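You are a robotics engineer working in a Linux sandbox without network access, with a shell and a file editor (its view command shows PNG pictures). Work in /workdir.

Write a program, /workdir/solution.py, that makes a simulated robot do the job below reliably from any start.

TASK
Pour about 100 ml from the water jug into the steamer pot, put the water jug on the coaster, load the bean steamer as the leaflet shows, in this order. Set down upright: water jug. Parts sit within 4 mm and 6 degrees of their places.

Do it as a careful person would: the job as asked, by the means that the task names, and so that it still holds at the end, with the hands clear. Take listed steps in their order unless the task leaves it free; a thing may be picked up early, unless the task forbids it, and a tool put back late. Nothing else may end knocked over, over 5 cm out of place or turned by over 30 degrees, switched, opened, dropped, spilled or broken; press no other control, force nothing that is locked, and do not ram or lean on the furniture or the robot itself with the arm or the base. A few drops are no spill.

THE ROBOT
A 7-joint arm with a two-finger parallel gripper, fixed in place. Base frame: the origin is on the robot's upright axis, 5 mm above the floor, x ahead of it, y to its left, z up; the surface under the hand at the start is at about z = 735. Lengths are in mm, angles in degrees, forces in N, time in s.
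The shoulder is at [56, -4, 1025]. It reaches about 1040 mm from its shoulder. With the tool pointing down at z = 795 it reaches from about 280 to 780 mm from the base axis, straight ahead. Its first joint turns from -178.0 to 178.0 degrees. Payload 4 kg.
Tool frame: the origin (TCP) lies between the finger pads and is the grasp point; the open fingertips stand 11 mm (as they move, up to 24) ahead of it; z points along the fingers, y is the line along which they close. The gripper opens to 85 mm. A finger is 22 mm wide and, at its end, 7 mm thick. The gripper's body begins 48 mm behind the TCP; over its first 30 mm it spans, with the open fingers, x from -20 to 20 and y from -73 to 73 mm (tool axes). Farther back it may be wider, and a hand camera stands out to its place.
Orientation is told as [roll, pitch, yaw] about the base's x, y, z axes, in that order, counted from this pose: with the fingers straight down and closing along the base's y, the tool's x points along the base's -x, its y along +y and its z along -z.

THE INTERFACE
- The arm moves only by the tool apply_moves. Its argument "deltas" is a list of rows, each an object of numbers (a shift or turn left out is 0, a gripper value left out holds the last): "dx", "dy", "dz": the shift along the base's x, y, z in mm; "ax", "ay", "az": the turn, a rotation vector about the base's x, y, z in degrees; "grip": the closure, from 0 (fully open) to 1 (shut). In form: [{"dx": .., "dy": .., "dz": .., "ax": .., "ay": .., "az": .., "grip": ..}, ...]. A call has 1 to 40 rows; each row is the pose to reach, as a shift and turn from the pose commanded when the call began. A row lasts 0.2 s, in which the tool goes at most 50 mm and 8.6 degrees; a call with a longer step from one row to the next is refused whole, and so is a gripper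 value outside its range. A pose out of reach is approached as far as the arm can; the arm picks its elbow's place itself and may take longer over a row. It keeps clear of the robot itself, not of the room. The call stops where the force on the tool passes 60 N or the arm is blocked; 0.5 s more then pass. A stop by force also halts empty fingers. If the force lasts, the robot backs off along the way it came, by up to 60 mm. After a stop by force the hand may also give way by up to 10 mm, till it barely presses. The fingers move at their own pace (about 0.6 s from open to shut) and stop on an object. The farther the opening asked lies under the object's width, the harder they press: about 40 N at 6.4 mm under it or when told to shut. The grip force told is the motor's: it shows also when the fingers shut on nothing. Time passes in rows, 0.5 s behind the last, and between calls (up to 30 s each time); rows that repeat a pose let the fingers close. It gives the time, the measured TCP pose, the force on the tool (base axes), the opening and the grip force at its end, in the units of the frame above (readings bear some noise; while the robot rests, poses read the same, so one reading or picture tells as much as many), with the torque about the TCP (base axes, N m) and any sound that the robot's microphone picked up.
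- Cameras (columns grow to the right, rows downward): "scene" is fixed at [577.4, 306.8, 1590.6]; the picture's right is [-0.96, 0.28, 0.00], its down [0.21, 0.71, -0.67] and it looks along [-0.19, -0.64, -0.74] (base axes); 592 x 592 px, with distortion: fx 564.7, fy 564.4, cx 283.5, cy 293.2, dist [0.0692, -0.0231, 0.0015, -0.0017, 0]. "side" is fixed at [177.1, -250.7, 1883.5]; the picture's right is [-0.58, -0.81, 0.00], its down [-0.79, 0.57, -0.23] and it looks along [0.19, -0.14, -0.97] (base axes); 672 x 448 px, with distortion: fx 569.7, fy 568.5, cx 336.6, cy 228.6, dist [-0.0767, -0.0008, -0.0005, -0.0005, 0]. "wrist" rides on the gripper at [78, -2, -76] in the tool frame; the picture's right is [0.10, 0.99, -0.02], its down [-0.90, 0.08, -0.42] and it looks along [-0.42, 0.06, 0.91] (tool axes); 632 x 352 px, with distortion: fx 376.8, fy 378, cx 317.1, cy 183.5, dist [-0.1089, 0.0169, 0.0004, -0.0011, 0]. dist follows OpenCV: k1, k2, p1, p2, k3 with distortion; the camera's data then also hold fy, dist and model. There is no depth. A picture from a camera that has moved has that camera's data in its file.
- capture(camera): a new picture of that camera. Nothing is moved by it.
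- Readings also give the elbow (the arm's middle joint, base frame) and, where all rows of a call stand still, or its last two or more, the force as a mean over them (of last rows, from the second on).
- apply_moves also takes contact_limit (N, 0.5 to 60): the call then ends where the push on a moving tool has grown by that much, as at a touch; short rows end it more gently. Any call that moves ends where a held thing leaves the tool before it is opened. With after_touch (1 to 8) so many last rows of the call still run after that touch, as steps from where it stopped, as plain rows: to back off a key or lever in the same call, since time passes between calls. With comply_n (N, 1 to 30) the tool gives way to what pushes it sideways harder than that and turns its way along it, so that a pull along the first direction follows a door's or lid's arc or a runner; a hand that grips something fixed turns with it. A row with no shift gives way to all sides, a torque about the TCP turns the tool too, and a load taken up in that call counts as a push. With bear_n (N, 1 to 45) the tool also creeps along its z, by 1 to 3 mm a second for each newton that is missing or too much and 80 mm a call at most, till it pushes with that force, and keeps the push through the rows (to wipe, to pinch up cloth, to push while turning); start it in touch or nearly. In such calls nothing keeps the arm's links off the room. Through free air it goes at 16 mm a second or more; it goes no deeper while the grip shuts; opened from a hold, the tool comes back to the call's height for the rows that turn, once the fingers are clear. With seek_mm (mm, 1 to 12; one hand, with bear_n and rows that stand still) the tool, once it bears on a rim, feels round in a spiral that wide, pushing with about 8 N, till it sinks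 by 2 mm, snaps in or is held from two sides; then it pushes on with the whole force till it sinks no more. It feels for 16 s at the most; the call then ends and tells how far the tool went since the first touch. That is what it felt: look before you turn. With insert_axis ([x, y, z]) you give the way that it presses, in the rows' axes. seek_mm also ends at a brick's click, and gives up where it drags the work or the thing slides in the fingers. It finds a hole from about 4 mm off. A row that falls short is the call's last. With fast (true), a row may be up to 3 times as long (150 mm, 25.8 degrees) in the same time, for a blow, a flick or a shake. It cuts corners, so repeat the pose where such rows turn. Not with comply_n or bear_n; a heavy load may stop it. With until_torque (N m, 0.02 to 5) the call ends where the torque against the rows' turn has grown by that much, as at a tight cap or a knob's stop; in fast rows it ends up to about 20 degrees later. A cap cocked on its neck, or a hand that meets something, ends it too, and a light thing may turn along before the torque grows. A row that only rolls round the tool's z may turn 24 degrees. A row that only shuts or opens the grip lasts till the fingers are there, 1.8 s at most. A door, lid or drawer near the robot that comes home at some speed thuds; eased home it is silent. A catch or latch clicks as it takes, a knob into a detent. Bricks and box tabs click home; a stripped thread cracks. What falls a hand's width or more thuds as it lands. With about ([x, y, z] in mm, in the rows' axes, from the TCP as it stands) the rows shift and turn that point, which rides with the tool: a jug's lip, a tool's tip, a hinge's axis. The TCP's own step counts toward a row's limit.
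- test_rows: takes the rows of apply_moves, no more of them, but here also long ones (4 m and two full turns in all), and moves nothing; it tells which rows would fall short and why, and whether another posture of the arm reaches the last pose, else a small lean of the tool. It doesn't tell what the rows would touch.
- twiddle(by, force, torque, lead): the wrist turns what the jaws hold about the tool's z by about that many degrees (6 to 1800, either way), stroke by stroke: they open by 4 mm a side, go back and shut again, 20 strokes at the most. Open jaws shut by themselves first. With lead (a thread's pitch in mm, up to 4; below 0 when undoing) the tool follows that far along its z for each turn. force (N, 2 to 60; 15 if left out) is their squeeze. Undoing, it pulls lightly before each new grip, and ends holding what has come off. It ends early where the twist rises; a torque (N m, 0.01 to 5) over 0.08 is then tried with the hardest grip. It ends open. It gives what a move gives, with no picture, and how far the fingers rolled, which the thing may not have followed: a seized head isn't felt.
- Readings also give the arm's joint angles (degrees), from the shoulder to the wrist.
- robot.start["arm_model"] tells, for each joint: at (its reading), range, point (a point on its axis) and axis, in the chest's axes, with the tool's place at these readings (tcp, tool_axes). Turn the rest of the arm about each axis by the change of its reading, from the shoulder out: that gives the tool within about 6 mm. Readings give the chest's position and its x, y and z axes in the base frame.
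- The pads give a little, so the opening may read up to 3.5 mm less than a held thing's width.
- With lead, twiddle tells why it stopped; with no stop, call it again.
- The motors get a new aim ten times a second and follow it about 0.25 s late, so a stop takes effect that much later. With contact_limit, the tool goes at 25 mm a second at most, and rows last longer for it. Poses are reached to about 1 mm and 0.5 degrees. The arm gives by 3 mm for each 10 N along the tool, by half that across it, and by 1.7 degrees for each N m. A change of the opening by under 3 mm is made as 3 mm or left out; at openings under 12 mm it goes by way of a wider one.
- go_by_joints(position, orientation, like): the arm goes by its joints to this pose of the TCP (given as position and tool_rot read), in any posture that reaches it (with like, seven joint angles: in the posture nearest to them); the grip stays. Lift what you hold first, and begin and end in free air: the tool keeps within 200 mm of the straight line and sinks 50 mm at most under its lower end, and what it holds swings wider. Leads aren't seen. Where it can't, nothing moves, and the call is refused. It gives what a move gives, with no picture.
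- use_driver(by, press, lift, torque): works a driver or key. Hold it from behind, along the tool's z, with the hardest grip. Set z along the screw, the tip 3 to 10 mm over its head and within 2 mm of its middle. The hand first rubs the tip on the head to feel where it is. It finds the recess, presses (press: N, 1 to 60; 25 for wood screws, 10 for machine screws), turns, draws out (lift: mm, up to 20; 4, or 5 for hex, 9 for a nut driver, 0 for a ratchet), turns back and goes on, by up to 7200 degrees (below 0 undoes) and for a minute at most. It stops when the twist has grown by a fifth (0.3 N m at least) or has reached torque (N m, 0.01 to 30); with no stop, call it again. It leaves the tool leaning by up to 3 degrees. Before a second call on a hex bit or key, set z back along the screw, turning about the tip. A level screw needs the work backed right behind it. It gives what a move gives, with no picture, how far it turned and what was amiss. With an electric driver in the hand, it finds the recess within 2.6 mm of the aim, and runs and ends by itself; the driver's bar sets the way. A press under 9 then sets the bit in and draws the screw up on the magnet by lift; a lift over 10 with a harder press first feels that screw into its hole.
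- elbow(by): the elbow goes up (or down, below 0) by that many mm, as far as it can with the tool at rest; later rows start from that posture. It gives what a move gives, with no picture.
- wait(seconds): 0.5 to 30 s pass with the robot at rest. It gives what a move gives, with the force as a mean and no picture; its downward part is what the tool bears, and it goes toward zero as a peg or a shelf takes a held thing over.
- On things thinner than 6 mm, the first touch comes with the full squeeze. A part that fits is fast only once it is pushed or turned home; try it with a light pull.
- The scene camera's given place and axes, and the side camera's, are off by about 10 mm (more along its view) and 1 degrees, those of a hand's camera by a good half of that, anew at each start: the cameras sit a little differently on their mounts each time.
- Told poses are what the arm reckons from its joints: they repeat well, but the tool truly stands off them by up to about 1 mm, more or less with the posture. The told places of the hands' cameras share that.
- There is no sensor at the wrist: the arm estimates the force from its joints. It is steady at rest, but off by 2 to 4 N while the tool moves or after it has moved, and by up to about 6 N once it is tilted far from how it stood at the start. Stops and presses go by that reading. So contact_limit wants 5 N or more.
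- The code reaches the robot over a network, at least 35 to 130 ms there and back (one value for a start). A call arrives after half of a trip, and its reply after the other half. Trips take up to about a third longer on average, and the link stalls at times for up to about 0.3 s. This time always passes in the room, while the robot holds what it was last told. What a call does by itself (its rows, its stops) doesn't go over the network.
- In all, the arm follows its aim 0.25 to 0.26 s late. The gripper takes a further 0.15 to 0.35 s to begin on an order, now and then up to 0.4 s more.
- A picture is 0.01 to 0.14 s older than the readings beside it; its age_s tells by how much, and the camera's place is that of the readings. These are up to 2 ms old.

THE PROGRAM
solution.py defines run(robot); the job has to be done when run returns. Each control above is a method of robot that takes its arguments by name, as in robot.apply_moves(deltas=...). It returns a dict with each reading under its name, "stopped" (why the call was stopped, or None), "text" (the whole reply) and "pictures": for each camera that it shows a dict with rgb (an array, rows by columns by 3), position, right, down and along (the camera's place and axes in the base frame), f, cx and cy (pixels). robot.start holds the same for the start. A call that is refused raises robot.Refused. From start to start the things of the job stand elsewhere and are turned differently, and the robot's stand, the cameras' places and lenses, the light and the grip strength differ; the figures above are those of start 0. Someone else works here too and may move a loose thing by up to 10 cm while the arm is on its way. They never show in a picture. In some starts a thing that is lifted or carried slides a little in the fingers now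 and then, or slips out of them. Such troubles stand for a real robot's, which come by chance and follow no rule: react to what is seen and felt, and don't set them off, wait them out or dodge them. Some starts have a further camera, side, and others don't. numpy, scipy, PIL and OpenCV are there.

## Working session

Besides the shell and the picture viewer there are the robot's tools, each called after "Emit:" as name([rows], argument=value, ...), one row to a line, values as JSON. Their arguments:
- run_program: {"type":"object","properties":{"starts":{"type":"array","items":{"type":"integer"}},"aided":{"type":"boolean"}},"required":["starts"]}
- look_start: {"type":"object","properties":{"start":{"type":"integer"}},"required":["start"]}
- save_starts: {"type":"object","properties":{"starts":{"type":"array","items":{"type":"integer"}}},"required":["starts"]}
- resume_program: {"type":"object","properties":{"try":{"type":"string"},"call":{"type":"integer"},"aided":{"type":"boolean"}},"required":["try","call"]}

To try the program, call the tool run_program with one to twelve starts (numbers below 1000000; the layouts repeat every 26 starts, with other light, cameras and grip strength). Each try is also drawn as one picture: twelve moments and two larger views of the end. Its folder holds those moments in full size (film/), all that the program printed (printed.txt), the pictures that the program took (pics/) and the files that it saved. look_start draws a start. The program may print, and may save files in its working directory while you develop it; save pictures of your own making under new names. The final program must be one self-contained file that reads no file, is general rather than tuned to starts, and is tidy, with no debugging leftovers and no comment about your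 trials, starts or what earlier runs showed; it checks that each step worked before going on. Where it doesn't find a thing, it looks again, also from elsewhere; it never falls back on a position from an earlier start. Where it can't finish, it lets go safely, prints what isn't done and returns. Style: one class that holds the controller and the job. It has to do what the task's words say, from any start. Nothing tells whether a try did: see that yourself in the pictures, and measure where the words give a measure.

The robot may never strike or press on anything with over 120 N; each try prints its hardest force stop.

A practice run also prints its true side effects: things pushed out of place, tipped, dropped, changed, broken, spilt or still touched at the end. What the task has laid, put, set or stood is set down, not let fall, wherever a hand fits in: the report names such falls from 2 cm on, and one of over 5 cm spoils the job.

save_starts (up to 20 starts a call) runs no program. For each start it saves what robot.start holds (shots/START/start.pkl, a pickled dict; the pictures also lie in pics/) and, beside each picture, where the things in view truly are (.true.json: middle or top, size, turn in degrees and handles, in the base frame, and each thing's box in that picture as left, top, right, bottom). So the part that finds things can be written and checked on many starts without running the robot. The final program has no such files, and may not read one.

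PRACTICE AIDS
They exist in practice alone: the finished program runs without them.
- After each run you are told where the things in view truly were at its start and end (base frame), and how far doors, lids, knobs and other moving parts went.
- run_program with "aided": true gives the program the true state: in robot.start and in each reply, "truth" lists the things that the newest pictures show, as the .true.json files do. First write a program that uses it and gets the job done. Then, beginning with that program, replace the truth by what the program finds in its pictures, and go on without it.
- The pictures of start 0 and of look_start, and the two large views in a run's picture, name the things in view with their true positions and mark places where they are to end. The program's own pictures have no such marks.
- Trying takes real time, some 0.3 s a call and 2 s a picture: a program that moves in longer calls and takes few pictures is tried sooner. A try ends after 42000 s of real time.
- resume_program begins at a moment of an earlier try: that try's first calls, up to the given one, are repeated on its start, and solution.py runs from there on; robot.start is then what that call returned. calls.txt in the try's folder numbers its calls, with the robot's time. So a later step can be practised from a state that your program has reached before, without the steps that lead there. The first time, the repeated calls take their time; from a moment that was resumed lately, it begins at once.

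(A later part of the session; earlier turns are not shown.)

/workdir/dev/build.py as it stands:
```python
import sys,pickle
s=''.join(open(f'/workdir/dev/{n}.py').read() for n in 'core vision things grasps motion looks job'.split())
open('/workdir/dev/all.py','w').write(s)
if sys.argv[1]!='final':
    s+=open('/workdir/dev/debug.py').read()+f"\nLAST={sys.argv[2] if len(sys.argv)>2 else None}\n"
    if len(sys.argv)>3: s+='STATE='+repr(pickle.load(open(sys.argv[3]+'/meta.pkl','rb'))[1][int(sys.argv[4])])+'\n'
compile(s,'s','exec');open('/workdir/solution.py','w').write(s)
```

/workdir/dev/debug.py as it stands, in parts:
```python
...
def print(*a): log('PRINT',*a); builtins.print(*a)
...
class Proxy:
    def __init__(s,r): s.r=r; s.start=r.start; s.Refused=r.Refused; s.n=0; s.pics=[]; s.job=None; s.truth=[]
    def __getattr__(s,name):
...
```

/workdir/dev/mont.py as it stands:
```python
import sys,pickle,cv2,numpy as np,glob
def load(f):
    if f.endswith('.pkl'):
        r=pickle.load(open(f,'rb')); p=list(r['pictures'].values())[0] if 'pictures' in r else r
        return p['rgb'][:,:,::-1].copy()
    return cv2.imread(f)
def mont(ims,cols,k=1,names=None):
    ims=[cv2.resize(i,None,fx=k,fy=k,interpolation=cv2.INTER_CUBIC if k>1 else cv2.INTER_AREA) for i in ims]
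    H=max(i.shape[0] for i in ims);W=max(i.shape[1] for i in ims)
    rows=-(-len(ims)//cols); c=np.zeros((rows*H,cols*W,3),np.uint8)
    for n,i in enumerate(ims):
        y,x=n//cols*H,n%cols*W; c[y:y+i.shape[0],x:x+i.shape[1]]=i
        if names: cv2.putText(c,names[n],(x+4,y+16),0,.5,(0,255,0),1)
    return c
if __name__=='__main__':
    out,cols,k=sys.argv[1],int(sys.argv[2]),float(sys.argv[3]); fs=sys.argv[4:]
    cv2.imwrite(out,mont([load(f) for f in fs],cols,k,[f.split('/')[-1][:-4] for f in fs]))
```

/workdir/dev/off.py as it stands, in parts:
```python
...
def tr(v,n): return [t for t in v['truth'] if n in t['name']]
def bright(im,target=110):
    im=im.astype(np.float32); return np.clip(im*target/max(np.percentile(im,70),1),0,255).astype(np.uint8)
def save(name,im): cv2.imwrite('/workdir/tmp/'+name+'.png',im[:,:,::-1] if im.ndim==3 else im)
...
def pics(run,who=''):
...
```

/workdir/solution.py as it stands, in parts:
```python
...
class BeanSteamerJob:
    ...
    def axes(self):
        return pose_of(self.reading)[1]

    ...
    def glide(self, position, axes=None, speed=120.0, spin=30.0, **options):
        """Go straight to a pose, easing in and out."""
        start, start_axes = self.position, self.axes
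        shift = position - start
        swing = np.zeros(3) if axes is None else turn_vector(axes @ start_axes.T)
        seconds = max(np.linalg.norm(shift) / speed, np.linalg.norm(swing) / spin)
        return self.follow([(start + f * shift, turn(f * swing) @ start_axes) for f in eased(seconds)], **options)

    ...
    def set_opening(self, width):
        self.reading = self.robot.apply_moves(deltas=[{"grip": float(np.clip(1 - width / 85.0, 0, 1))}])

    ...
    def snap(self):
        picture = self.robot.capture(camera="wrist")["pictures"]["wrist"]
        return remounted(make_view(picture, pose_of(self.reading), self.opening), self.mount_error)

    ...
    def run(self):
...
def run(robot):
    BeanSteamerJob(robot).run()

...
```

Emit:
run_program(starts=[27,30,35,26,15,31,32,34,36,28], aided=true)

```text
start 27: the program ran to its end; ended at 761 s after 436 calls; force stops 0; side effects: none; picture: runs/012_start27/film.png
truly, at the start (base frame, mm): water jug middle [671.0, -376.0, 778.0], turned -77.0 degrees; steamer pot middle [625.0, 33.0, 766.0], turned -81.0 degrees; coaster middle [532.0, -361.0, 734.0], turned -105.0 degrees; steamer basket middle [626.0, 219.0, 761.0], turned -108.0 degrees; steamer lid middle [539.0, 430.0, 759.0], turned -110.0 degrees; steamer divider middle [610.0, -184.0, 759.0], turned -174.0 degrees; steamer divider middle [599.0, -226.0, 759.0], turned 173.0 degrees; green bean bundle middle [444.0, -156.0, 742.0], turned -91.0 degrees; green bean bundle middle [545.0, -118.0, 750.0], turned 98.0 degrees; green bean bundle middle [710.0, -119.0, 750.0], turned -48.0 degrees; green bean bundle middle [755.0, -349.0, 742.0], turned 126.0 degrees
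truly, at the end (base frame, mm): water jug middle [524.0, -369.0, 784.0], turned -114.0 degrees; steamer pot middle [624.0, 33.0, 766.0], turned -81.0 degrees; coaster middle [533.0, -361.0, 734.0], turned -105.0 degrees; steamer basket middle [625.0, 34.0, 821.0], turned -80.0 degrees; steamer lid middle [626.0, 35.0, 872.0], turned -149.0 degrees; steamer divider middle [625.0, 35.0, 815.0], turned 100.0 degrees; steamer divider middle [625.0, 35.0, 815.0], turned -170.0 degrees; green bean bundle middle [653.0, 75.0, 806.0], turned -35.0 degrees; green bean bundle middle [664.0, 6.0, 806.0], turned -125.0 degrees; green bean bundle middle [583.0, 63.0, 806.0], turned 55.0 degrees; green bean bundle middle [595.0, -8.0, 806.0], turned 145.0 degrees; small cutting board middle [607.0, -165.0, 742.0], turned -97.0 degrees; leaflet middle [883.0, 66.0, 863.0], turned -83.0 degrees
The water is poured, the jug is on the coaster and the steamer is loaded.

start 30: the program ran to its end; ended at 681 s after 401 calls; force stops 0; side effects: none; picture: runs/012_start30/film.png
truly, at the start (base frame, mm): water jug middle [666.0, -467.0, 785.0], turned -110.0 degrees; steamer pot middle [658.0, -69.0, 773.0], turned -110.0 degrees; coaster middle [525.0, -433.0, 741.0], turned -93.0 degrees; steamer basket middle [636.0, 153.0, 768.0], turned -82.0 degrees; steamer lid middle [659.0, 362.0, 766.0], turned -94.0 degrees; steamer divider middle [620.0, -297.0, 766.0], turned 170.0 degrees; steamer divider middle [613.0, -339.0, 766.0], turned 170.0 degrees; green bean bundle middle [420.0, -465.0, 749.0], turned -64.0 degrees; green bean bundle middle [484.0, -550.0, 749.0], turned 11.0 degrees; green bean bundle middle [435.0, -191.0, 749.0], turned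 148.0 degrees; green bean bundle middle [391.0, -263.0, 749.0], turned -38.0 degrees
truly, at the end (base frame, mm): water jug middle [516.0, -441.0, 791.0], turned -139.0 degrees; steamer pot middle [660.0, -68.0, 773.0], turned -109.0 degrees; coaster middle [525.0, -433.0, 741.0], turned -93.0 degrees; steamer basket middle [659.0, -69.0, 828.0], turned -109.0 degrees; steamer lid middle [660.0, -70.0, 879.0], turned -132.0 degrees; steamer divider middle [658.0, -70.0, 822.0], turned -109.0 degrees; steamer divider middle [658.0, -69.0, 822.0], turned 161.0 degrees; green bean bundle middle [704.0, -46.0, 813.0], turned -63.0 degrees; green bean bundle middle [612.0, -91.0, 813.0], turned -63.0 degrees; green bean bundle middle [680.0, -115.0, 813.0], turned -154.0 degrees; green bean bundle middle [636.0, -23.0, 813.0], turned 27.0 degrees; leaflet middle [914.0, -37.0, 871.0], turned -90.0 degrees; small cutting board middle [623.0, -279.0, 749.0], turned -100.0 degrees
The water is poured, the jug is on the coaster and the steamer is loaded.

start 35: the program ran to its end; ended at 829 s after 462 calls; force stops 0; side effects: none; picture: runs/012_start35/film.png
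truly, at the start (base frame, mm): water jug middle [629.0, -515.0, 789.0], turned -98.0 degrees; steamer pot middle [592.0, -118.0, 776.0], turned -92.0 degrees; coaster middle [494.0, -465.0, 744.0], turned -108.0 degrees; steamer basket middle [635.0, 76.0, 771.0], turned -109.0 degrees; steamer lid middle [625.0, 316.0, 770.0], turned -121.0 degrees; steamer divider middle [550.0, -316.0, 769.0], turned 166.0 degrees; steamer divider middle [540.0, -357.0, 769.0], turned 166.0 degrees; green bean bundle middle [554.0, -506.0, 753.0], turned -133.0 degrees; green bean bundle middle [378.0, -272.0, 753.0], turned -44.0 degrees; green bean bundle middle [390.0, -443.0, 753.0], turned -167.0 degrees; green bean bundle middle [737.0, -402.0, 753.0], turned 126.0 degrees; small cutting board middle [554.0, -297.0, 752.0], turned -104.0 degrees
truly, at the end (base frame, mm): water jug middle [484.0, -473.0, 795.0], turned -142.0 degrees; steamer pot middle [595.0, -116.0, 776.0], turned -91.0 degrees; coaster middle [494.0, -465.0, 744.0], turned -108.0 degrees; steamer basket middle [596.0, -118.0, 831.0], turned -90.0 degrees; steamer lid middle [597.0, -118.0, 883.0], turned -164.0 degrees; steamer divider middle [595.0, -118.0, 825.0], turned 90.0 degrees; steamer divider middle [595.0, -117.0, 825.0], turned 180.0 degrees; green bean bundle middle [558.0, -154.0, 817.0], turned -45.0 degrees; green bean bundle middle [631.0, -155.0, 817.0], turned 45.0 degrees; green bean bundle middle [560.0, -82.0, 817.0], turned 44.0 degrees; green bean bundle middle [631.0, -83.0, 817.0], turned 135.0 degrees; small cutting board middle [554.0, -297.0, 752.0], turned -104.0 degrees; leaflet middle [869.0, -117.0, 874.0], turned -95.0 degrees
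The water is poured, the jug is on the coaster and the steamer is loaded.

start 26: the program ran to its end; ended at 801 s after 443 calls; force stops 0; side effects: none; picture: runs/012_start26/film.png
truly, at the start (base frame, mm): water jug middle [230.0, -774.0, 782.0], turned -112.0 degrees; steamer pot middle [445.0, -456.0, 770.0], turned -123.0 degrees; coaster middle [119.0, -694.0, 738.0], turned -101.0 degrees; steamer basket middle [591.0, -297.0, 765.0], turned -108.0 degrees; steamer lid middle [695.0, -135.0, 763.0], turned -127.0 degrees; steamer divider middle [281.0, -637.0, 763.0], turned 150.0 degrees; steamer divider middle [263.0, -662.0, 763.0], turned 150.0 degrees; green bean bundle middle [91.0, -528.0, 746.0], turned -101.0 degrees; green bean bundle middle [293.0, -552.0, 754.0], turned -58.0 degrees; green bean bundle middle [142.0, -782.0, 746.0], turned -180.0 degrees; green bean bundle middle [163.0, -481.0, 746.0], turned 151.0 degrees
truly, at the end (base frame, mm): water jug middle [107.0, -695.0, 788.0], turned 179.0 degrees; steamer pot middle [444.0, -455.0, 770.0], turned -123.0 degrees; coaster middle [119.0, -694.0, 738.0], turned -101.0 degrees; steamer basket middle [445.0, -457.0, 825.0], turned -121.0 degrees; steamer lid middle [444.0, -458.0, 876.0], turned -167.0 degrees; steamer divider middle [445.0, -457.0, 819.0], turned 59.0 degrees; steamer divider middle [446.0, -457.0, 819.0], turned 149.0 degrees; green bean bundle middle [433.0, -407.0, 810.0], turned 14.0 degrees; green bean bundle middle [397.0, -469.0, 810.0], turned -75.0 degrees; green bean bundle middle [457.0, -506.0, 810.0], turned 15.0 degrees; green bean bundle middle [495.0, -443.0, 810.0], turned 105.0 degrees; leaflet middle [661.0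, -611.0, 867.0], turned -130.0 degrees; small cutting board middle [291.0, -619.0, 746.0], turned -120.0 degrees
The water is poured, the jug is on the coaster and the steamer is loaded.

start 15: the program ran to its end; ended at 777 s after 427 calls; force stops 0; side effects: none; picture: runs/012_start15/film.png
truly, at the start (base frame, mm): water jug middle [679.0, -436.0, 784.0], turned -70.0 degrees; steamer pot middle [661.0, -34.0, 772.0], turned -113.0 degrees; coaster middle [520.0, -434.0, 740.0], turned -117.0 degrees; steamer basket middle [649.0, 172.0, 767.0], turned -87.0 degrees; steamer lid middle [677.0, 376.0, 765.0], turned -85.0 degrees; steamer divider middle [600.0, -265.0, 765.0], turned 170.0 degrees; steamer divider middle [592.0, -306.0, 765.0], turned 170.0 degrees; green bean bundle middle [423.0, -248.0, 748.0], turned -140.0 degrees; green bean bundle middle [478.0, -77.0, 748.0], turned -85.0 degrees; green bean bundle middle [772.0, -308.0, 748.0], turned 171.0 degrees; green bean bundle middle [733.0, -164.0, 748.0], turned 1.0 degrees
truly, at the end (base frame, mm): water jug middle [514.0, -443.0, 790.0], turned -128.0 degrees; steamer pot middle [661.0, -34.0, 772.0], turned -113.0 degrees; coaster middle [520.0, -434.0, 740.0], turned -117.0 degrees; steamer basket middle [659.0, -35.0, 827.0], turned -114.0 degrees; steamer lid middle [660.0, -35.0, 878.0], turned -120.0 degrees; steamer divider middle [659.0, -35.0, 821.0], turned -114.0 degrees; steamer divider middle [658.0, -35.0, 821.0], turned 156.0 degrees; green bean bundle middle [678.0, -83.0, 812.0], turned -158.0 degrees; green bean bundle middle [612.0, -54.0, 812.0], turned -69.0 degrees; green bean bundle middle [707.0, -17.0, 812.0], turned 110.0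 degrees; green bean bundle middle [643.0, 11.0, 812.0], turned 21.0 degrees; small cutting board middle [603.0, -245.0, 748.0], turned -100.0 degrees; leaflet middle [934.0, -21.0, 870.0], turned -94.0 degrees
The water is poured, the jug is on the coaster and the steamer is loaded.

start 31: the program ran to its end; ended at 843 s after 480 calls; force stops 0; side effects: none; picture: runs/012_start31/film.png
truly, at the start (base frame, mm): water jug middle [207.0, -800.0, 780.0], turned -165.0 degrees; steamer pot middle [427.0, -464.0, 768.0], turned -114.0 degrees; coaster middle [106.0, -688.0, 736.0], turned -141.0 degrees; steamer basket middle [545.0, -301.0, 763.0], turned -126.0 degrees; steamer lid middle [700.0, -169.0, 761.0], turned -121.0 degrees; steamer divider middle [262.0, -607.0, 761.0], turned -41.0 degrees; steamer divider middle [227.0, -630.0, 761.0], turned 123.0 degrees; green bean bundle middle [47.0, -609.0, 744.0], turned 79.0 degrees; green bean bundle middle [-13.0, -713.0, 744.0], turned -106.0 degrees; green bean bundle middle [343.0, -798.0, 744.0], turned 146.0 degrees; green bean bundle middle [152.0, -648.0, 744.0], turned 143.0 degrees
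truly, at the end (base frame, mm): water jug middle [94.0, -687.0, 786.0], turned 178.0 degrees; steamer pot middle [430.0, -465.0, 768.0], turned -115.0 degrees; coaster middle [106.0, -688.0, 736.0], turned -141.0 degrees; steamer basket middle [431.0, -466.0, 823.0], turned -113.0 degrees; steamer lid middle [429.0, -467.0, 874.0], turned -158.0 degrees; steamer divider middle [432.0, -465.0, 817.0], turned -113.0 degrees; steamer divider middle [431.0, -466.0, 817.0], turned 157.0 degrees; green bean bundle middle [451.0, -512.0, 808.0], turned -158.0 degrees; green bean bundle middle [477.0, -447.0, 808.0], turned -68.0 degrees; green bean bundle middle [412.0, -417.0, 808.0], turned -158.0 degrees; green bean bundle middle [388.0, -483.0, 808.0], turned 112.0 degrees; small cutting board middle [279.0, -597.0, 744.0], turned -147.0 degrees; leaflet middle [642.0, -645.0, 865.0], turned -131.0 degrees
Trying to lay in the third bundle: the third bundle doesn't go down into its quarter.
The water is poured, the jug is on the coaster and the steamer is loaded.

start 32: the program ran to its end; ended at 732 s after 418 calls; force stops 0; side effects: none; picture: runs/012_start32/film.png
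truly, at the start (base frame, mm): water jug middle [614.0, -503.0, 789.0], turned -152.0 degrees; steamer pot middle [564.0, -84.0, 776.0], turned -117.0 degrees; coaster middle [429.0, -461.0, 744.0], turned -87.0 degrees; steamer basket middle [616.0, 120.0, 771.0], turned -94.0 degrees; steamer lid middle [634.0, 339.0, 770.0], turned -90.0 degrees; steamer divider middle [567.0, -314.0, 769.0], turned 172.0 degrees; steamer divider middle [561.0, -355.0, 769.0], turned 172.0 degrees; green bean bundle middle [380.0, -420.0, 757.0], turned -19.0 degrees; green bean bundle middle [351.0, -294.0, 753.0], turned -108.0 degrees; green bean bundle middle [661.0, -272.0, 761.0], turned -25.0 degrees; green bean bundle middle [718.0, -355.0, 753.0], turned -160.0 degrees
truly, at the end (base frame, mm): water jug middle [424.0, -472.0, 795.0], turned -128.0 degrees; steamer pot middle [568.0, -83.0, 776.0], turned -117.0 degrees; coaster middle [429.0, -461.0, 744.0], turned -87.0 degrees; steamer basket middle [566.0, -84.0, 831.0], turned -117.0 degrees; steamer lid middle [567.0, -85.0, 883.0], turned -130.0 degrees; steamer divider middle [566.0, -84.0, 826.0], turned -117.0 degrees; steamer divider middle [566.0, -84.0, 826.0], turned 153.0 degrees; green bean bundle middle [616.0, -68.0, 817.0], turned -71.0 degrees; green bean bundle middle [583.0, -133.0, 817.0], turned 18.0 degrees; green bean bundle middle [518.0, -99.0, 817.0], turned -72.0 degrees; green bean bundle middle [550.0, -36.0, 817.0], turned -162.0 degrees; leaflet middle [834.0, -71.0, 874.0], turned -95.0 degrees; small cutting board middle [570.0, -294.0, 752.0], turned -98.0 degrees
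The water is poured, the jug is on the coaster and the steamer is loaded.

start 34: the program ran to its end; ended at 458 s after 263 calls; force stops 0; side effects: none; picture: runs/012_start34/film.png
truly, at the start (base frame, mm): water jug middle [648.0, -298.0, 779.0], turned -102.0 degrees; steamer pot middle [674.0, 104.0, 767.0], turned -80.0 degrees; coaster middle [522.0, -262.0, 735.0], turned -83.0 degrees; steamer basket middle [654.0, 284.0, 762.0], turned -92.0 degrees; steamer lid middle [699.0, 519.0, 760.0], turned -69.0 degrees; steamer divider middle [613.0, -106.0, 760.0], turned -10.0 degrees; steamer divider middle [597.0, -159.0, 760.0], turned 171.0 degrees; green bean bundle middle [766.0, -48.0, 743.0], turned 149.0 degrees; green bean bundle middle [838.0, -277.0, 743.0], turned 64.0 degrees; green bean bundle middle [658.0, -40.0, 751.0], turned 137.0 degrees; green bean bundle middle [463.0, 24.0, 743.0], turned -65.0 degrees
truly, at the end (base frame, mm): water jug middle [648.0, -298.0, 779.0], turned -102.0 degrees; steamer pot middle [674.0, 104.0, 767.0], turned -80.0 degrees; coaster middle [522.0, -262.0, 735.0], turned -83.0 degrees; steamer basket middle [654.0, 284.0, 762.0], turned -92.0 degrees; steamer lid middle [699.0, 519.0, 760.0], turned -69.0 degrees; steamer divider middle [613.0, -106.0, 760.0], turned -10.0 degrees; steamer divider middle [597.0, -159.0, 760.0], turned 171.0 degrees; green bean bundle middle [766.0, -48.0, 743.0], turned 149.0 degrees; green bean bundle middle [838.0, -277.0, 743.0], turned 64.0 degrees; green bean bundle middle [658.0, -40.0, 751.0], turned 137.0 degrees; green bean bundle middle [463.0, 24.0, 743.0], turned -65.0 degrees
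Trying to find the things: the blue divider isn't in sight.
Trying to find the things: the blue divider isn't in sight.
Trying to find the things: the blue divider isn't in sight.
Trying to find the things: the blue divider isn't in sight.
Not done: find the things; pour the water; put the jug on the coaster; set the basket on the pot; put in the blue divider; put in the yellow divider; lay in the first bundle; lay in the second bundle; lay in the third bundle; lay in the fourth bundle; check the bundles; put on the lid.

start 36: the program ran to its end; ended at 740 s after 415 calls; force stops 0; side effects: none; picture: runs/012_start36/film.png
truly, at the start (base frame, mm): water jug middle [728.0, -204.0, 787.0], turned -98.0 degrees; steamer pot middle [602.0, 160.0, 775.0], turned -99.0 degrees; coaster middle [623.0, -227.0, 743.0], turned -65.0 degrees; steamer basket middle [616.0, 362.0, 770.0], turned -83.0 degrees; steamer lid middle [558.0, 589.0, 768.0], turned -102.0 degrees; steamer divider middle [664.0, -50.0, 768.0], turned 177.0 degrees; steamer divider middle [667.0, -103.0, 768.0], turned -169.0 degrees; green bean bundle middle [539.0, -218.0, 751.0], turned -68.0 degrees; green bean bundle middle [629.0, 1.0, 759.0], turned -110.0 degrees; green bean bundle middle [553.0, 18.0, 759.0], turned -174.0 degrees; green bean bundle middle [859.0, -93.0, 751.0], turned 11.0 degrees
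truly, at the end (base frame, mm): water jug middle [620.0, -239.0, 793.0], turned -106.0 degrees; steamer pot middle [602.0, 161.0, 775.0], turned -99.0 degrees; coaster middle [623.0, -227.0, 743.0], turned -65.0 degrees; steamer basket middle [602.0, 160.0, 830.0], turned -99.0 degrees; steamer lid middle [601.0, 159.0, 881.0], turned -135.0 degrees; steamer divider middle [601.0, 159.0, 824.0], turned -99.0 degrees; steamer divider middle [601.0, 159.0, 824.0], turned 171.0 degrees; green bean bundle middle [632.0, 120.0, 815.0], turned 36.0 degrees; green bean bundle middle [560.0, 130.0, 815.0], turned -54.0 degrees; green bean bundle middle [574.0, 200.0, 815.0], turned -142.0 degrees; green bean bundle middle [643.0, 190.0, 815.0], turned -53.0 degrees; small cutting board middle [654.0, -30.0, 751.0], turned -80.0 degrees; leaflet middle [890.0, 244.0, 872.0], turned -87.0 degrees
The water is poured, the jug is on the coaster and the steamer is loaded.

start 28: the program ran to its end; ended at 618 s after 423 calls; force stops 0; side effects: st jug tipped; spilled 22 ml or g; something was spilt; picture: runs/012_start28/film.png
truly, at the start (base frame, mm): water jug middle [250.0, -777.0, 797.0], turned -151.0 degrees; steamer pot middle [493.0, -457.0, 784.0], turned -136.0 degrees; coaster middle [169.0, -687.0, 752.0], turned -126.0 degrees; steamer basket middle [614.0, -302.0, 779.0], turned -114.0 degrees; steamer lid middle [759.0, -144.0, 777.0], turned -133.0 degrees; steamer divider middle [310.0, -610.0, 777.0], turned 148.0 degrees; steamer divider middle [276.0, -634.0, 777.0], turned 132.0 degrees; green bean bundle middle [381.0, -865.0, 760.0], turned -160.0 degrees; green bean bundle middle [311.0, -243.0, 760.0], turned -175.0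 degrees; green bean bundle middle [57.0, -672.0, 760.0], turned 172.0 degrees; green bean bundle middle [187.0, -457.0, 760.0], turned 108.0 degrees
truly, at the end (base frame, mm): water jug middle [162.0, -712.0, 786.0], turned -149.0 degrees; steamer pot middle [493.0, -457.0, 784.0], turned -136.0 degrees; coaster middle [170.0, -688.0, 752.0], turned -128.0 degrees; steamer basket middle [614.0, -302.0, 779.0], turned -114.0 degrees; steamer lid middle [759.0, -144.0, 777.0], turned -133.0 degrees; steamer divider middle [310.0, -610.0, 777.0], turned 148.0 degrees; steamer divider middle [276.0, -634.0, 777.0], turned 132.0 degrees; green bean bundle middle [381.0, -865.0, 760.0], turned -160.0 degrees; green bean bundle middle [311.0, -243.0, 760.0], turned -175.0 degrees; green bean bundle middle [57.0, -672.0, 760.0], turned 172.0 degrees; green bean bundle middle [187.0, -457.0, 760.0], turned 108.0 degrees; small cutting board middle [321.0, -592.0, 760.0], turned -138.0 degrees
Trying to put the jug on the coaster: the jug isn't in sight.
Trying to put the jug on the coaster: the coaster isn't in sight.
Trying to put the jug on the coaster: the coaster isn't in sight.
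Trying to put the jug on the coaster: the coaster isn't in sight.
Not done: put the jug on the coaster; set the basket on the pot; put in the blue divider; put in the yellow divider; lay in the first bundle; lay in the second bundle; lay in the third bundle; lay in the fourth bundle; check the bundles; put on the lid.
```

```bash
cd /workdir && grep -H SLID runs/012*/log.txt; grep -H -E "sound" runs/012*/log.txt | sed -E 's/ t [0-9].*\{/ {/' | head -20; dev/lg 012_start28 '#[0-9]+ (PIC[0-9]+ )?(pour|park)|INHAND|jug_in|lower|water_l|take jug' 210 | sed -n '/grip_jug/,$p' | sed -E 's/q \[.*\] ?//' | head -62
```

```text
runs/012_start27/log.txt:  = INHAND SLID jug [-6.1 -0.1  0.1] tilt 4
runs/012_start27/log.txt:  = INHAND SLID jug [-6.   0.1 -0.4] tilt 4
runs/012_start27/log.txt:  = INHAND SLID basket [-0.5  0.4  5.1] tilt 1
runs/012_start27/log.txt:  = INHAND SLID basket [0.1 0.1 6. ] tilt 0
runs/012_start27/log.txt:  = INHAND SLID lid [-0.4 -1.1  3.8] tilt 0
runs/012_start28/log.txt:  = INHAND SLID jug [-4.1 -0.2 -5.5] tilt 1
runs/012_start32/log.txt:  = INHAND SLID jug [ 0.2 -1.2  2.5] tilt 0
runs/012_start35/log.txt:  = INHAND SLID jug [-0.  -0.3  2.6] tilt 1
runs/012_start35/log.txt:  = INHAND SLID jug [-0.1 -1.3  2.6] tilt 1
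#114 pour/take_jug/grip_jug/take/set_opening t 176.5 [195.2, -728.8, 896.9] [0.0, 53.0, 144.5] F [-3.8, 4.0, 2.8] w 18.9 0.1 
#115 pour/take_jug/grip_jug/take/travel/glide t 178.0 [195.1, -728.2, 964.7] [0.0, 53.0, 144.5] F [-2.6, 4.3, 2.1] w 18.9 0.0 
#116 pour/take_jug/grip_jug/take/travel/sweep t 180.5 [168.6, -744.1, 914.6] [-7.2, 65.9, 113.2] F [-3.1, 5.5, 2.7] w 18.9 0.1 
#117 pour/take_jug/grip_jug/take/travel/raise_elbow t 185.8 [169.6, -744.1, 914.4] [-7.3, 65.9, 112.8] F [-3.6, 6.1, 2.5] w 18.9 0.1 
#118 pour/take_jug/grip_jug/take/travel/glide t 187.7 [169.4, -743.4, 830.1] [-7.3, 65.9, 112.8] F [-4.7, 5.2, 3.9] w 18.9 0.1 
#119 PIC28 pour/take_jug/grip_jug/take/snap
#120 pour/take_jug/grip_jug/take/glide t 189.1 [176.5, -756.7, 823.9] [-7.4, 65.9, 112.6] F [-4.6, 5.8, 3.5] w 18.9 0.0 
#121 pour/take_jug/grip_jug/take/glide t 192.5 [196.8, -791.3, 805.6] [-6.7, 65.5, 113.3] F [-3.0, 6.1, 2.9] w 18.9 0.0 
#122 pour/take_jug/grip_jug/take/set_opening t 193.8 [196.8, -791.2, 805.7] [-7.0, 65.5, 113.1] F [-3.0, 6.2, 3.2] w 9.9 58.1 
 = take jug None <[ 260.3 -772.1 749.6] 209.5 q0.29>err [ 0.5 -0.6 0.6] 0.5 tilt 0
#123 pour/take_jug/glide t 195.8 [196.4, -791.9, 836.1] [-7.3, 65.5, 112.8] F [-2.0, 6.6, -1.2] w 9.9 59.1 
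#124 pour/bring_jug_over_pot/glance/travel/glide t 197.9 [196.6, -792.0, 914.4] [-7.2, 65.5, 112.9] F [-3.1, 4.9, -0.7] w 9.9 58.9 
#125 pour/bring_jug_over_pot/glance/travel/sweep t 205.9 [598.0, -272.7, 959.9] [-6.5, 65.5, 101.7] F [-3.5, 4.6, 1.4] w 9.9 58.8 
#126 PIC29 pour/bring_jug_over_pot/glance/snap
 = INHAND jug [0.1 0. 0.2] tilt 1
 = jug_in_hand <[ 663.7 -266.3 904. ] -163.1 q0.27> 
#127 pour/bring_jug_over_pot/travel/sweep t 210.6 [411.7, -475.5, 914.7] [-7.4, 65.7, 106.5] F [-2.4, 5.1, 0.9] w 9.9 58.5 
#128 pour/bring_jug_over_pot/travel/glide t 211.5 [411.9, -475.1, 909.6] [-6.9, 65.3, 107.4] F [-3.6, 6.1, 0.3] w 9.9 58.6 
#129 PIC30 pour/bring_jug_over_pot/snap
 = INHAND jug [-0. 0.1 -0.4] tilt 1
#130 pour/tip_jug t 215.8 [421.8, -471.4, 922.4] [69.8, 37.3, 172.2] F [-4.1, 4.9, 1.8] w 9.9 59.2 
#131 pour/tip_jug t 223.5 [420.3, -472.1, 920.6] [69.6, 37.5, 172.3] F [-2.8, 4.5, 1.0] w 9.9 58.4 
#132 pour/tip_jug t 228.2 [411.5, -475.8, 910.3] [-7.0, 65.5, 107.1] F [-3.5, 4.8, 1.7] w 9.9 58.9 
#133 pour/tip_jug t 230.8 [411.6, -475.8, 910.3] [-6.9, 65.5, 107.1] F [-3.7, 4.8, 1.7] w 9.9 59.0 
#134 PIC31 pour/snap
 = INHAND jug [-0.6 -0.1 -0. ] tilt 1
#135 pour/glance/travel/sweep t 235.2 [596.9, -273.8, 959.4] [-7.4, 65.7, 100.4] F [-3.2, 5.0, 2.1] w 9.9 58.6 
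#136 PIC32 pour/glance/snap
 = INHAND jug [-0.9 -0.1 0.1] tilt 1
 = jug_in_hand <[ 476.6 -462.4 854. ] -156.5 q0.28> 
 = jug_in_hand <[ 662.7 -267.2 903.3] -163.8 q0.27> 
#137 park_jug/glance/travel/sweep t 241.5 [359.6, -594.7, 959.8] [-6.7, 65.4, 67.0] F [-2.2, 4.4, 1.7] w 9.6 58.6 
#138 park_jug/glance/travel/glide t 242.4 [359.0, -596.2, 959.4] [-6.5, 65.4, 66.7] F [-2.2, 4.1, 2.1] w 9.6 58.6 
#139 PIC33 park_jug/glance/snap
 = INHAND SLID jug [-4.1 -0.2 -5.5] tilt 1
 = jug_in_hand <[ 418.6 -623. 901.7] 162.3 q0.30> 
#140 park_jug/travel/sweep t 246.4 [103.0, -685.1, 915.0] [-7.0, 65.7, 87.7] F [-2.7, 4.8, 2.1] w 9.6 58.8 
#141 park_jug/travel/glide t 248.6 [103.7, -684.4, 843.4] [-7.3, 65.3, 87.5] F [-3.2, 5.3, 3.3] w 9.6 58.4 
#142 park_jug/lower/glide t 253.2 [103.6, -684.4, 816.2] [-6.9, 65.8, 88.3] F [-3.8, 5.8, 3.5] w 9.6 58.4 STOP touch r20
 = lower 2.88 
#143 park_jug/release/set_opening t 254.4 [103.7, -684.4, 816.0] [-5.9, 65.5, 89.3] F [-3.6, 5.9, 2.5] w 19.2 0.3 
#144 park_jug/release/glide t 256.8 [98.0, -630.6, 840.5] [-5.8, 65.5, 89.3] F [-3.9, 5.5, 1.9] w 19.2 0.1 
#145 park_jug/locate/inspect_round/look/picture_from/travel/glide t 258.4 [98.2, -630.4, 914.6] [-5.7, 65.5, 89.4] F [-3.3, 5.6, 0.7] w 19.2 1.6 
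#146 park_jug/locate/inspect_round/look/picture_from/travel/go_by_joints t 264.2 [161.0, -656.3, 964.0] [0.2, 28.9, 98.8] F [-1.8, 1.0, 2.1] w 19.5 0.9 
#147 park_jug/locate/inspect_round/look/picture_from/travel/glide t 265.3 [161.6, -656.9, 945.7] [-0.1, 28.6, 99.2] F [-2.1, 2.6, 1.8] w 19.5 1.0 
#148 park_jug/locate/inspect_round/look/picture_from/set_opening t 266.8 [161.5, -657.2, 946.2] [0.0, 28.6, 99.3] F [-2.3, 2.6, 2.9] w 84.9 0.0 
#149 PIC34 park_jug/locate/inspect_round/look/picture_from/snap
#150 park_jug/locate/places_to_try/survey/picture_from/travel/glide t 268.5 [161.5, -656.8, 965.2] [0.0, 28.6, 99.3] F [-1.8, 2.9, 1.6] w 84.9 0.1 
#151 park_jug/locate/places_to_try/survey/picture_from/travel/sweep t 274.0 [488.9, -45.6, 1136.2] [0.2, 36.1, 174.3] F [-1.8, 2.1, 0.9] w 84.9 0.0 
#152 park_jug/locate/places_to_try/survey/picture_from/travel/raise_elbow t 274.9 [489.8, -46.1, 1136.1] [0.1, 36.1, 174.3] F [-2.1, 1.7, 0.8] w 84.9 0.2 
#153 PIC35 park_jug/locate/places_to_try/survey/picture_from/snap
#154 park_jug/locate/places_to_try/survey/picture_from/travel/sweep t 276.9 [429.7, -224.0, 1136.7] [-0.2, 36.1, 149.2] F [-1.6, 3.9, 1.8] w 84.9 0.1 
#155 park_jug/locate/places_to_try/survey/picture_from/travel/raise_elbow t 277.9 [429.9, -223.2, 1136.6] [-0.1, 36.1, 149.3] F [-1.8, 3.6, 1.8] w 84.9 0.0 
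#156 PIC36 park_jug/locate/places_to_try/survey/picture_from/snap
#157 park_jug/locate/places_to_try/survey/picture_from/travel/sweep t 279.9 [300.9, -359.0, 1137.1] [-0.4, 35.8, 123.9] F [-1.9, 3.6, 2.5] w 84.9 0.0 
#158 PIC37 park_jug/locate/places_to_try/survey/picture_from/snap
#159 park_jug/locate/places_to_try/survey/picture_from/travel/sweep t 282.1 [126.4, -427.1, 1136.6] [0.2, 35.9, 99.6] F [-2.0, 2.9, 2.0] w 84.9 0.0 
#160 PIC38 park_jug/locate/places_to_try/survey/picture_from/snap
#161 park_jug/locate/places_to_try/survey/picture_from/travel/sweep t 284.1 [-59.3, -414.8, 1135.8] [-0.4, 36.2, 73.8] F [-2.0, 2.9, 2.0] w 84.9 0.0 
#162 park_jug/locate/places_to_try/survey/picture_from/travel/raise_elbow t 284.9 [-59.0, -415.1, 1135.6] [-0.3, 36.2, 73.9] F [-2.1, 2.8, 1.9] w 84.9 0.0 
#163 PIC39 park_jug/locate/places_to_try/survey/picture_from/snap
#164 park_jug/locate/inspect_round/look/picture_from/travel/sweep t 288.8 [165.5, -672.5, 964.7] [0.5, 28.9, 99.5] F [-2.4, 4.2, 2.1] w 84.9 0.0 
```

```bash
cd /workdir; ls runs/012_start28/film; grep -E "^ *14[0-9]" runs/012_start28/calls.txt | cut -c1-250; cat > tmp/t.py <<'E'
exec(open('/workdir/dev/off.py').read())
V=pics('012*28')
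ims=[bright(V[i-1]['rgb']) for i in (28,32,33,34)]
for i in (32,33,34): print(tr(V[i-1],'jug'),tr(V[i-1],'coaster'))
save('a',np.vstack([np.hstack(ims[i:i+2]) for i in range(0,4,2)]))
E
python3 tmp/t.py
```

```text
00_0s.png
01_28s.png
02_55s.png
03_91s.png
04_117s.png
05_148s.png
06_186s.png
07_241s.png
08_301s.png
09_418s.png
10_516s.png
11_618s.png
140 246.4 s apply_moves
141 248.6 s apply_moves
142 253.2 s apply_moves
143 254.4 s apply_moves
144 256.8 s apply_moves
145 258.4 s apply_moves
146 264.2 s go_by_joints
147 265.3 s apply_moves
148 266.8 s apply_moves
149 266.9 s capture
[{'name': 'water jug', 'centre': [652.0, -271.0, 950.0], 'size': [118.0, 80.0, 95.0], 'yaw': -163.0, 'tilt': 1, 'foot_top_z': [902.0, 999.0], 'handles': [[601.0, -286.0, 956.0]]}] [{'name': 'coaster', 'centre': [169.0, -687.0, 752.0], 'size': [96.0, 96.0, 6.0], 'yaw': -126.0, 'tilt': 0, 'foot_top_z': [749.0, 755.0]}]
[{'name': 'water jug', 'centre': [408.0, -619.0, 949.0], 'size': [118.0, 80.0, 95.0], 'yaw': 162.0, 'tilt': 1, 'foot_top_z': [900.0, 997.0], 'handles': [[357.0, -603.0, 954.0]]}] [{'name': 'coaster', 'centre': [169.0, -687.0, 752.0], 'size': [96.0, 96.0, 6.0], 'yaw': -126.0, 'tilt': 0, 'foot_top_z': [749.0, 755.0]}]
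[{'name': 'water jug', 'centre': [162.0, -712.0, 786.0], 'size': [118.0, 80.0, 95.0], 'yaw': -149.0, 'tilt': 86, 'foot_top_z': [719.0, 853.0], 'handles': [[125.0, -740.0, 760.0]]}] [{'name': 'coaster', 'centre': [170.0, -688.0, 752.0], 'size': [96.0, 96.0, 6.0], 'yaw': -128.0, 'tilt': 0, 'foot_top_z': [749.0, 755.0]}]
```

View /workdir/tmp/a.png

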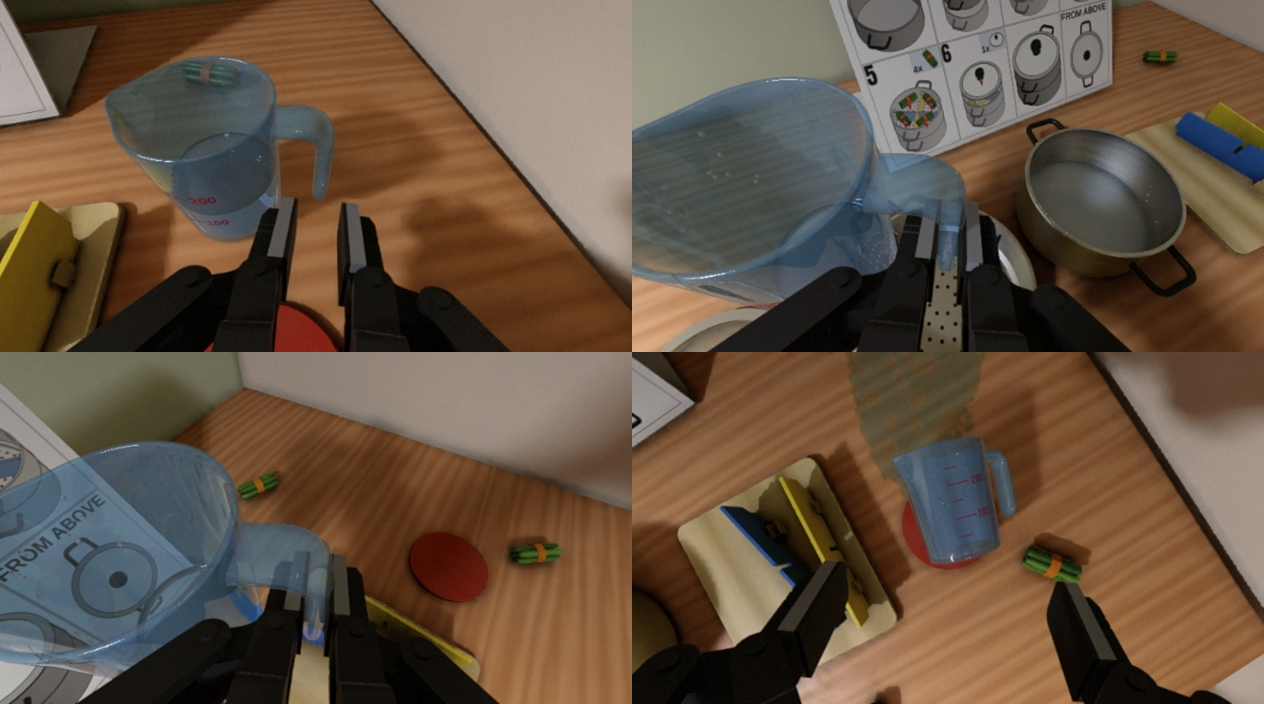

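```bash
cd /workdir && cat > dev/exp.py <<'E'
# usage: exp.py RUN STEP bodyfile : dev build whose only step is the given body (self = job)
import sys,subprocess
subprocess.run(['python3','/workdir/dev/build.py','dev','None',sys.argv[1],sys.argv[2]],check=True)
body=open(sys.argv[3]).read()
open('/workdir/solution.py','a').write('\ndef T(s,n): return [(t["centre"],t["yaw"],t["tilt"],t["foot_top_z"]) for t in s.robot.truth if n in t["name"]]\ndef _exp(self):\n'+''.join('    '+l+'\n' for l in body.splitlines())+'BeanSteamerJob.run=_exp\n')
E
cat > tmp/b.txt <<'E'
def s(): self.snap(); print(self.position,self.reading['force'],self.reading['grip_force'],T(self,'jug'))
s(); self.set_opening(19); s()
for d in (10,10,15,25):
    self.glide(self.position-d*self.axes[:,2],speed=45); s()
E
python3 dev/exp.py runs/012_start28 3 tmp/b.txt
```

```text
(no output)
```

Emit:
resume_program(try="012_start28", call=142, aided=true)

```text
start 28: the program crashed; ended at 254 s after 2 calls; force stops 0; side effects: st jug is still touched; picture: runs/013_start28/film.png
truly, at the start (base frame, mm): water jug middle [250.0, -777.0, 797.0], turned -151.0 degrees; steamer pot middle [493.0, -457.0, 784.0], turned -136.0 degrees; coaster middle [169.0, -687.0, 752.0], turned -126.0 degrees; steamer basket middle [614.0, -302.0, 779.0], turned -114.0 degrees; steamer lid middle [759.0, -144.0, 777.0], turned -133.0 degrees; steamer divider middle [310.0, -610.0, 777.0], turned 148.0 degrees; steamer divider middle [276.0, -634.0, 777.0], turned 132.0 degrees; green bean bundle middle [381.0, -865.0, 760.0], turned -160.0 degrees; green bean bundle middle [311.0, -243.0, 760.0], turned -175.0 degrees; green bean bundle middle [57.0, -672.0, 760.0], turned 172.0 degrees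; green bean bundle middle [187.0, -457.0, 760.0], turned 108.0 degrees
truly, at the end (base frame, mm): water jug middle [157.0, -685.0, 805.0], turned -176.0 degrees; steamer pot middle [493.0, -457.0, 784.0], turned -136.0 degrees; coaster middle [169.0, -687.0, 752.0], turned -126.0 degrees; steamer basket middle [614.0, -302.0, 779.0], turned -114.0 degrees; steamer lid middle [759.0, -144.0, 777.0], turned -133.0 degrees; steamer divider middle [310.0, -610.0, 777.0], turned 148.0 degrees; steamer divider middle [276.0, -634.0, 777.0], turned 132.0 degrees; green bean bundle middle [381.0, -865.0, 760.0], turned -160.0 degrees; green bean bundle middle [311.0, -243.0, 760.0], turned -175.0 degrees; green bean bundle middle [57.0, -672.0, 760.0], turned 172.0 degrees; green bean bundle middle [187.0, -457.0, 760.0], turned 108.0 degrees; small cutting board middle [321.0, -592.0, 760.0], turned -138.0 degrees
Traceback (most recent call last):
  File "solution.py", line 1538, in run
    try: job.run()
         ~~~~~~~^^
  File "solution.py", line 1547, in _exp
    s(); self.set_opening(19); s()
    ~^^
  File "solution.py", line 1546, in s
    def s(): self.snap(); print(self.position,self.reading['force'],self.reading['grip_force'],T(self,'jug'))
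             ~~~~~~~~~^^
  File "solution.py", line 900, in snap
    picture = self.robot.capture(camera="wrist")["pictures"]["wrist"]
              ~~~~~~~~~~~~~~~~~~^^^^^^^^^^^^^^^^
  File "solution.py", line 1486, in call
    p,R=pose_of(j.reading); k=s.taken.split()[-1]
                              ^^^^^^^^^^^^^
AttributeError: 'function' object has no attribute 'split'
```

```bash
cd /workdir && sed -i 's/s.job=None; s.truth=\[\]/s.job=None; s.truth=[]; s.before=s.taken=None/' dev/debug.py && python3 dev/exp.py runs/012_start28 3 tmp/b.txt
```

```text
(no output)
```

Emit:
resume_program(try="012_start28", call=142, aided=true)

```text
start 28: the program ran to its end; ended at 262 s after 12 calls; force stops 0; side effects: st jug is still touched; picture: runs/014_start28/film.png
truly, at the start (base frame, mm): water jug middle [250.0, -777.0, 797.0], turned -151.0 degrees; steamer pot middle [493.0, -457.0, 784.0], turned -136.0 degrees; coaster middle [169.0, -687.0, 752.0], turned -126.0 degrees; steamer basket middle [614.0, -302.0, 779.0], turned -114.0 degrees; steamer lid middle [759.0, -144.0, 777.0], turned -133.0 degrees; steamer divider middle [310.0, -610.0, 777.0], turned 148.0 degrees; steamer divider middle [276.0, -634.0, 777.0], turned 132.0 degrees; green bean bundle middle [381.0, -865.0, 760.0], turned -160.0 degrees; green bean bundle middle [311.0, -243.0, 760.0], turned -175.0 degrees; green bean bundle middle [57.0, -672.0, 760.0], turned 172.0 degrees; green bean bundle middle [187.0, -457.0, 760.0], turned 108.0 degrees
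truly, at the end (base frame, mm): water jug middle [145.0, -629.0, 812.0], turned -176.0 degrees; steamer pot middle [493.0, -457.0, 784.0], turned -136.0 degrees; coaster middle [169.0, -686.0, 752.0], turned -126.0 degrees; steamer basket middle [614.0, -302.0, 779.0], turned -114.0 degrees; steamer lid middle [759.0, -144.0, 777.0], turned -133.0 degrees; steamer divider middle [310.0, -610.0, 777.0], turned 148.0 degrees; steamer divider middle [276.0, -634.0, 777.0], turned 132.0 degrees; green bean bundle middle [381.0, -865.0, 760.0], turned -160.0 degrees; green bean bundle middle [311.0, -243.0, 760.0], turned -175.0 degrees; green bean bundle middle [57.0, -672.0, 760.0], turned 172.0 degrees; green bean bundle middle [187.0, -457.0, 760.0], turned 108.0 degrees; small cutting board middle [321.0, -592.0, 760.0], turned -138.0 degrees
[ 103.8 -684.6  816.5] [-3.3, 5.6, 3.7] 58.9 [([157.0, -685.0, 805.0], -176.0, 4, [754.0, 856.0])]
[ 104.4 -684.3  815.5] [-3.5, 5.4, 2.8] 0.2 [([162.0, -688.0, 803.0], 179.0, 1, [755.0, 851.0])]
[ 103.  -675.7  819.9] [-3.4, 5.3, 1.6] 0.0 [([158.0, -683.0, 804.0], 174.0, 2, [754.0, 853.0])]
[ 102.2 -666.7  824.8] [-3.2, 5.6, 0.9] 0.1 [([154.0, -678.0, 806.0], 169.0, 4, [753.0, 858.0])]
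[ 101.  -652.9  830.6] [-4.2, 4.0, 1.0] 0.0 [([150.0, -666.0, 808.0], 169.0, 8, [753.0, 863.0])]
[  97.8 -630.3  841. ] [-4.2, 4.6, 1.1] 0.9 [([145.0, -629.0, 812.0], -176.0, 17, [746.0, 878.0])]
```

```bash
cd /workdir && cat > tmp/t.py <<'E'
exec(open('/workdir/dev/off.py').read())
V=pics('014*28')
ims=[bright(v['rgb'],130) for v in V]
save('a',np.vstack([np.hstack(ims[i:i+2]) for i in range(0,6,2)]))
E
python3 tmp/t.py
```

```text
(no output)
```

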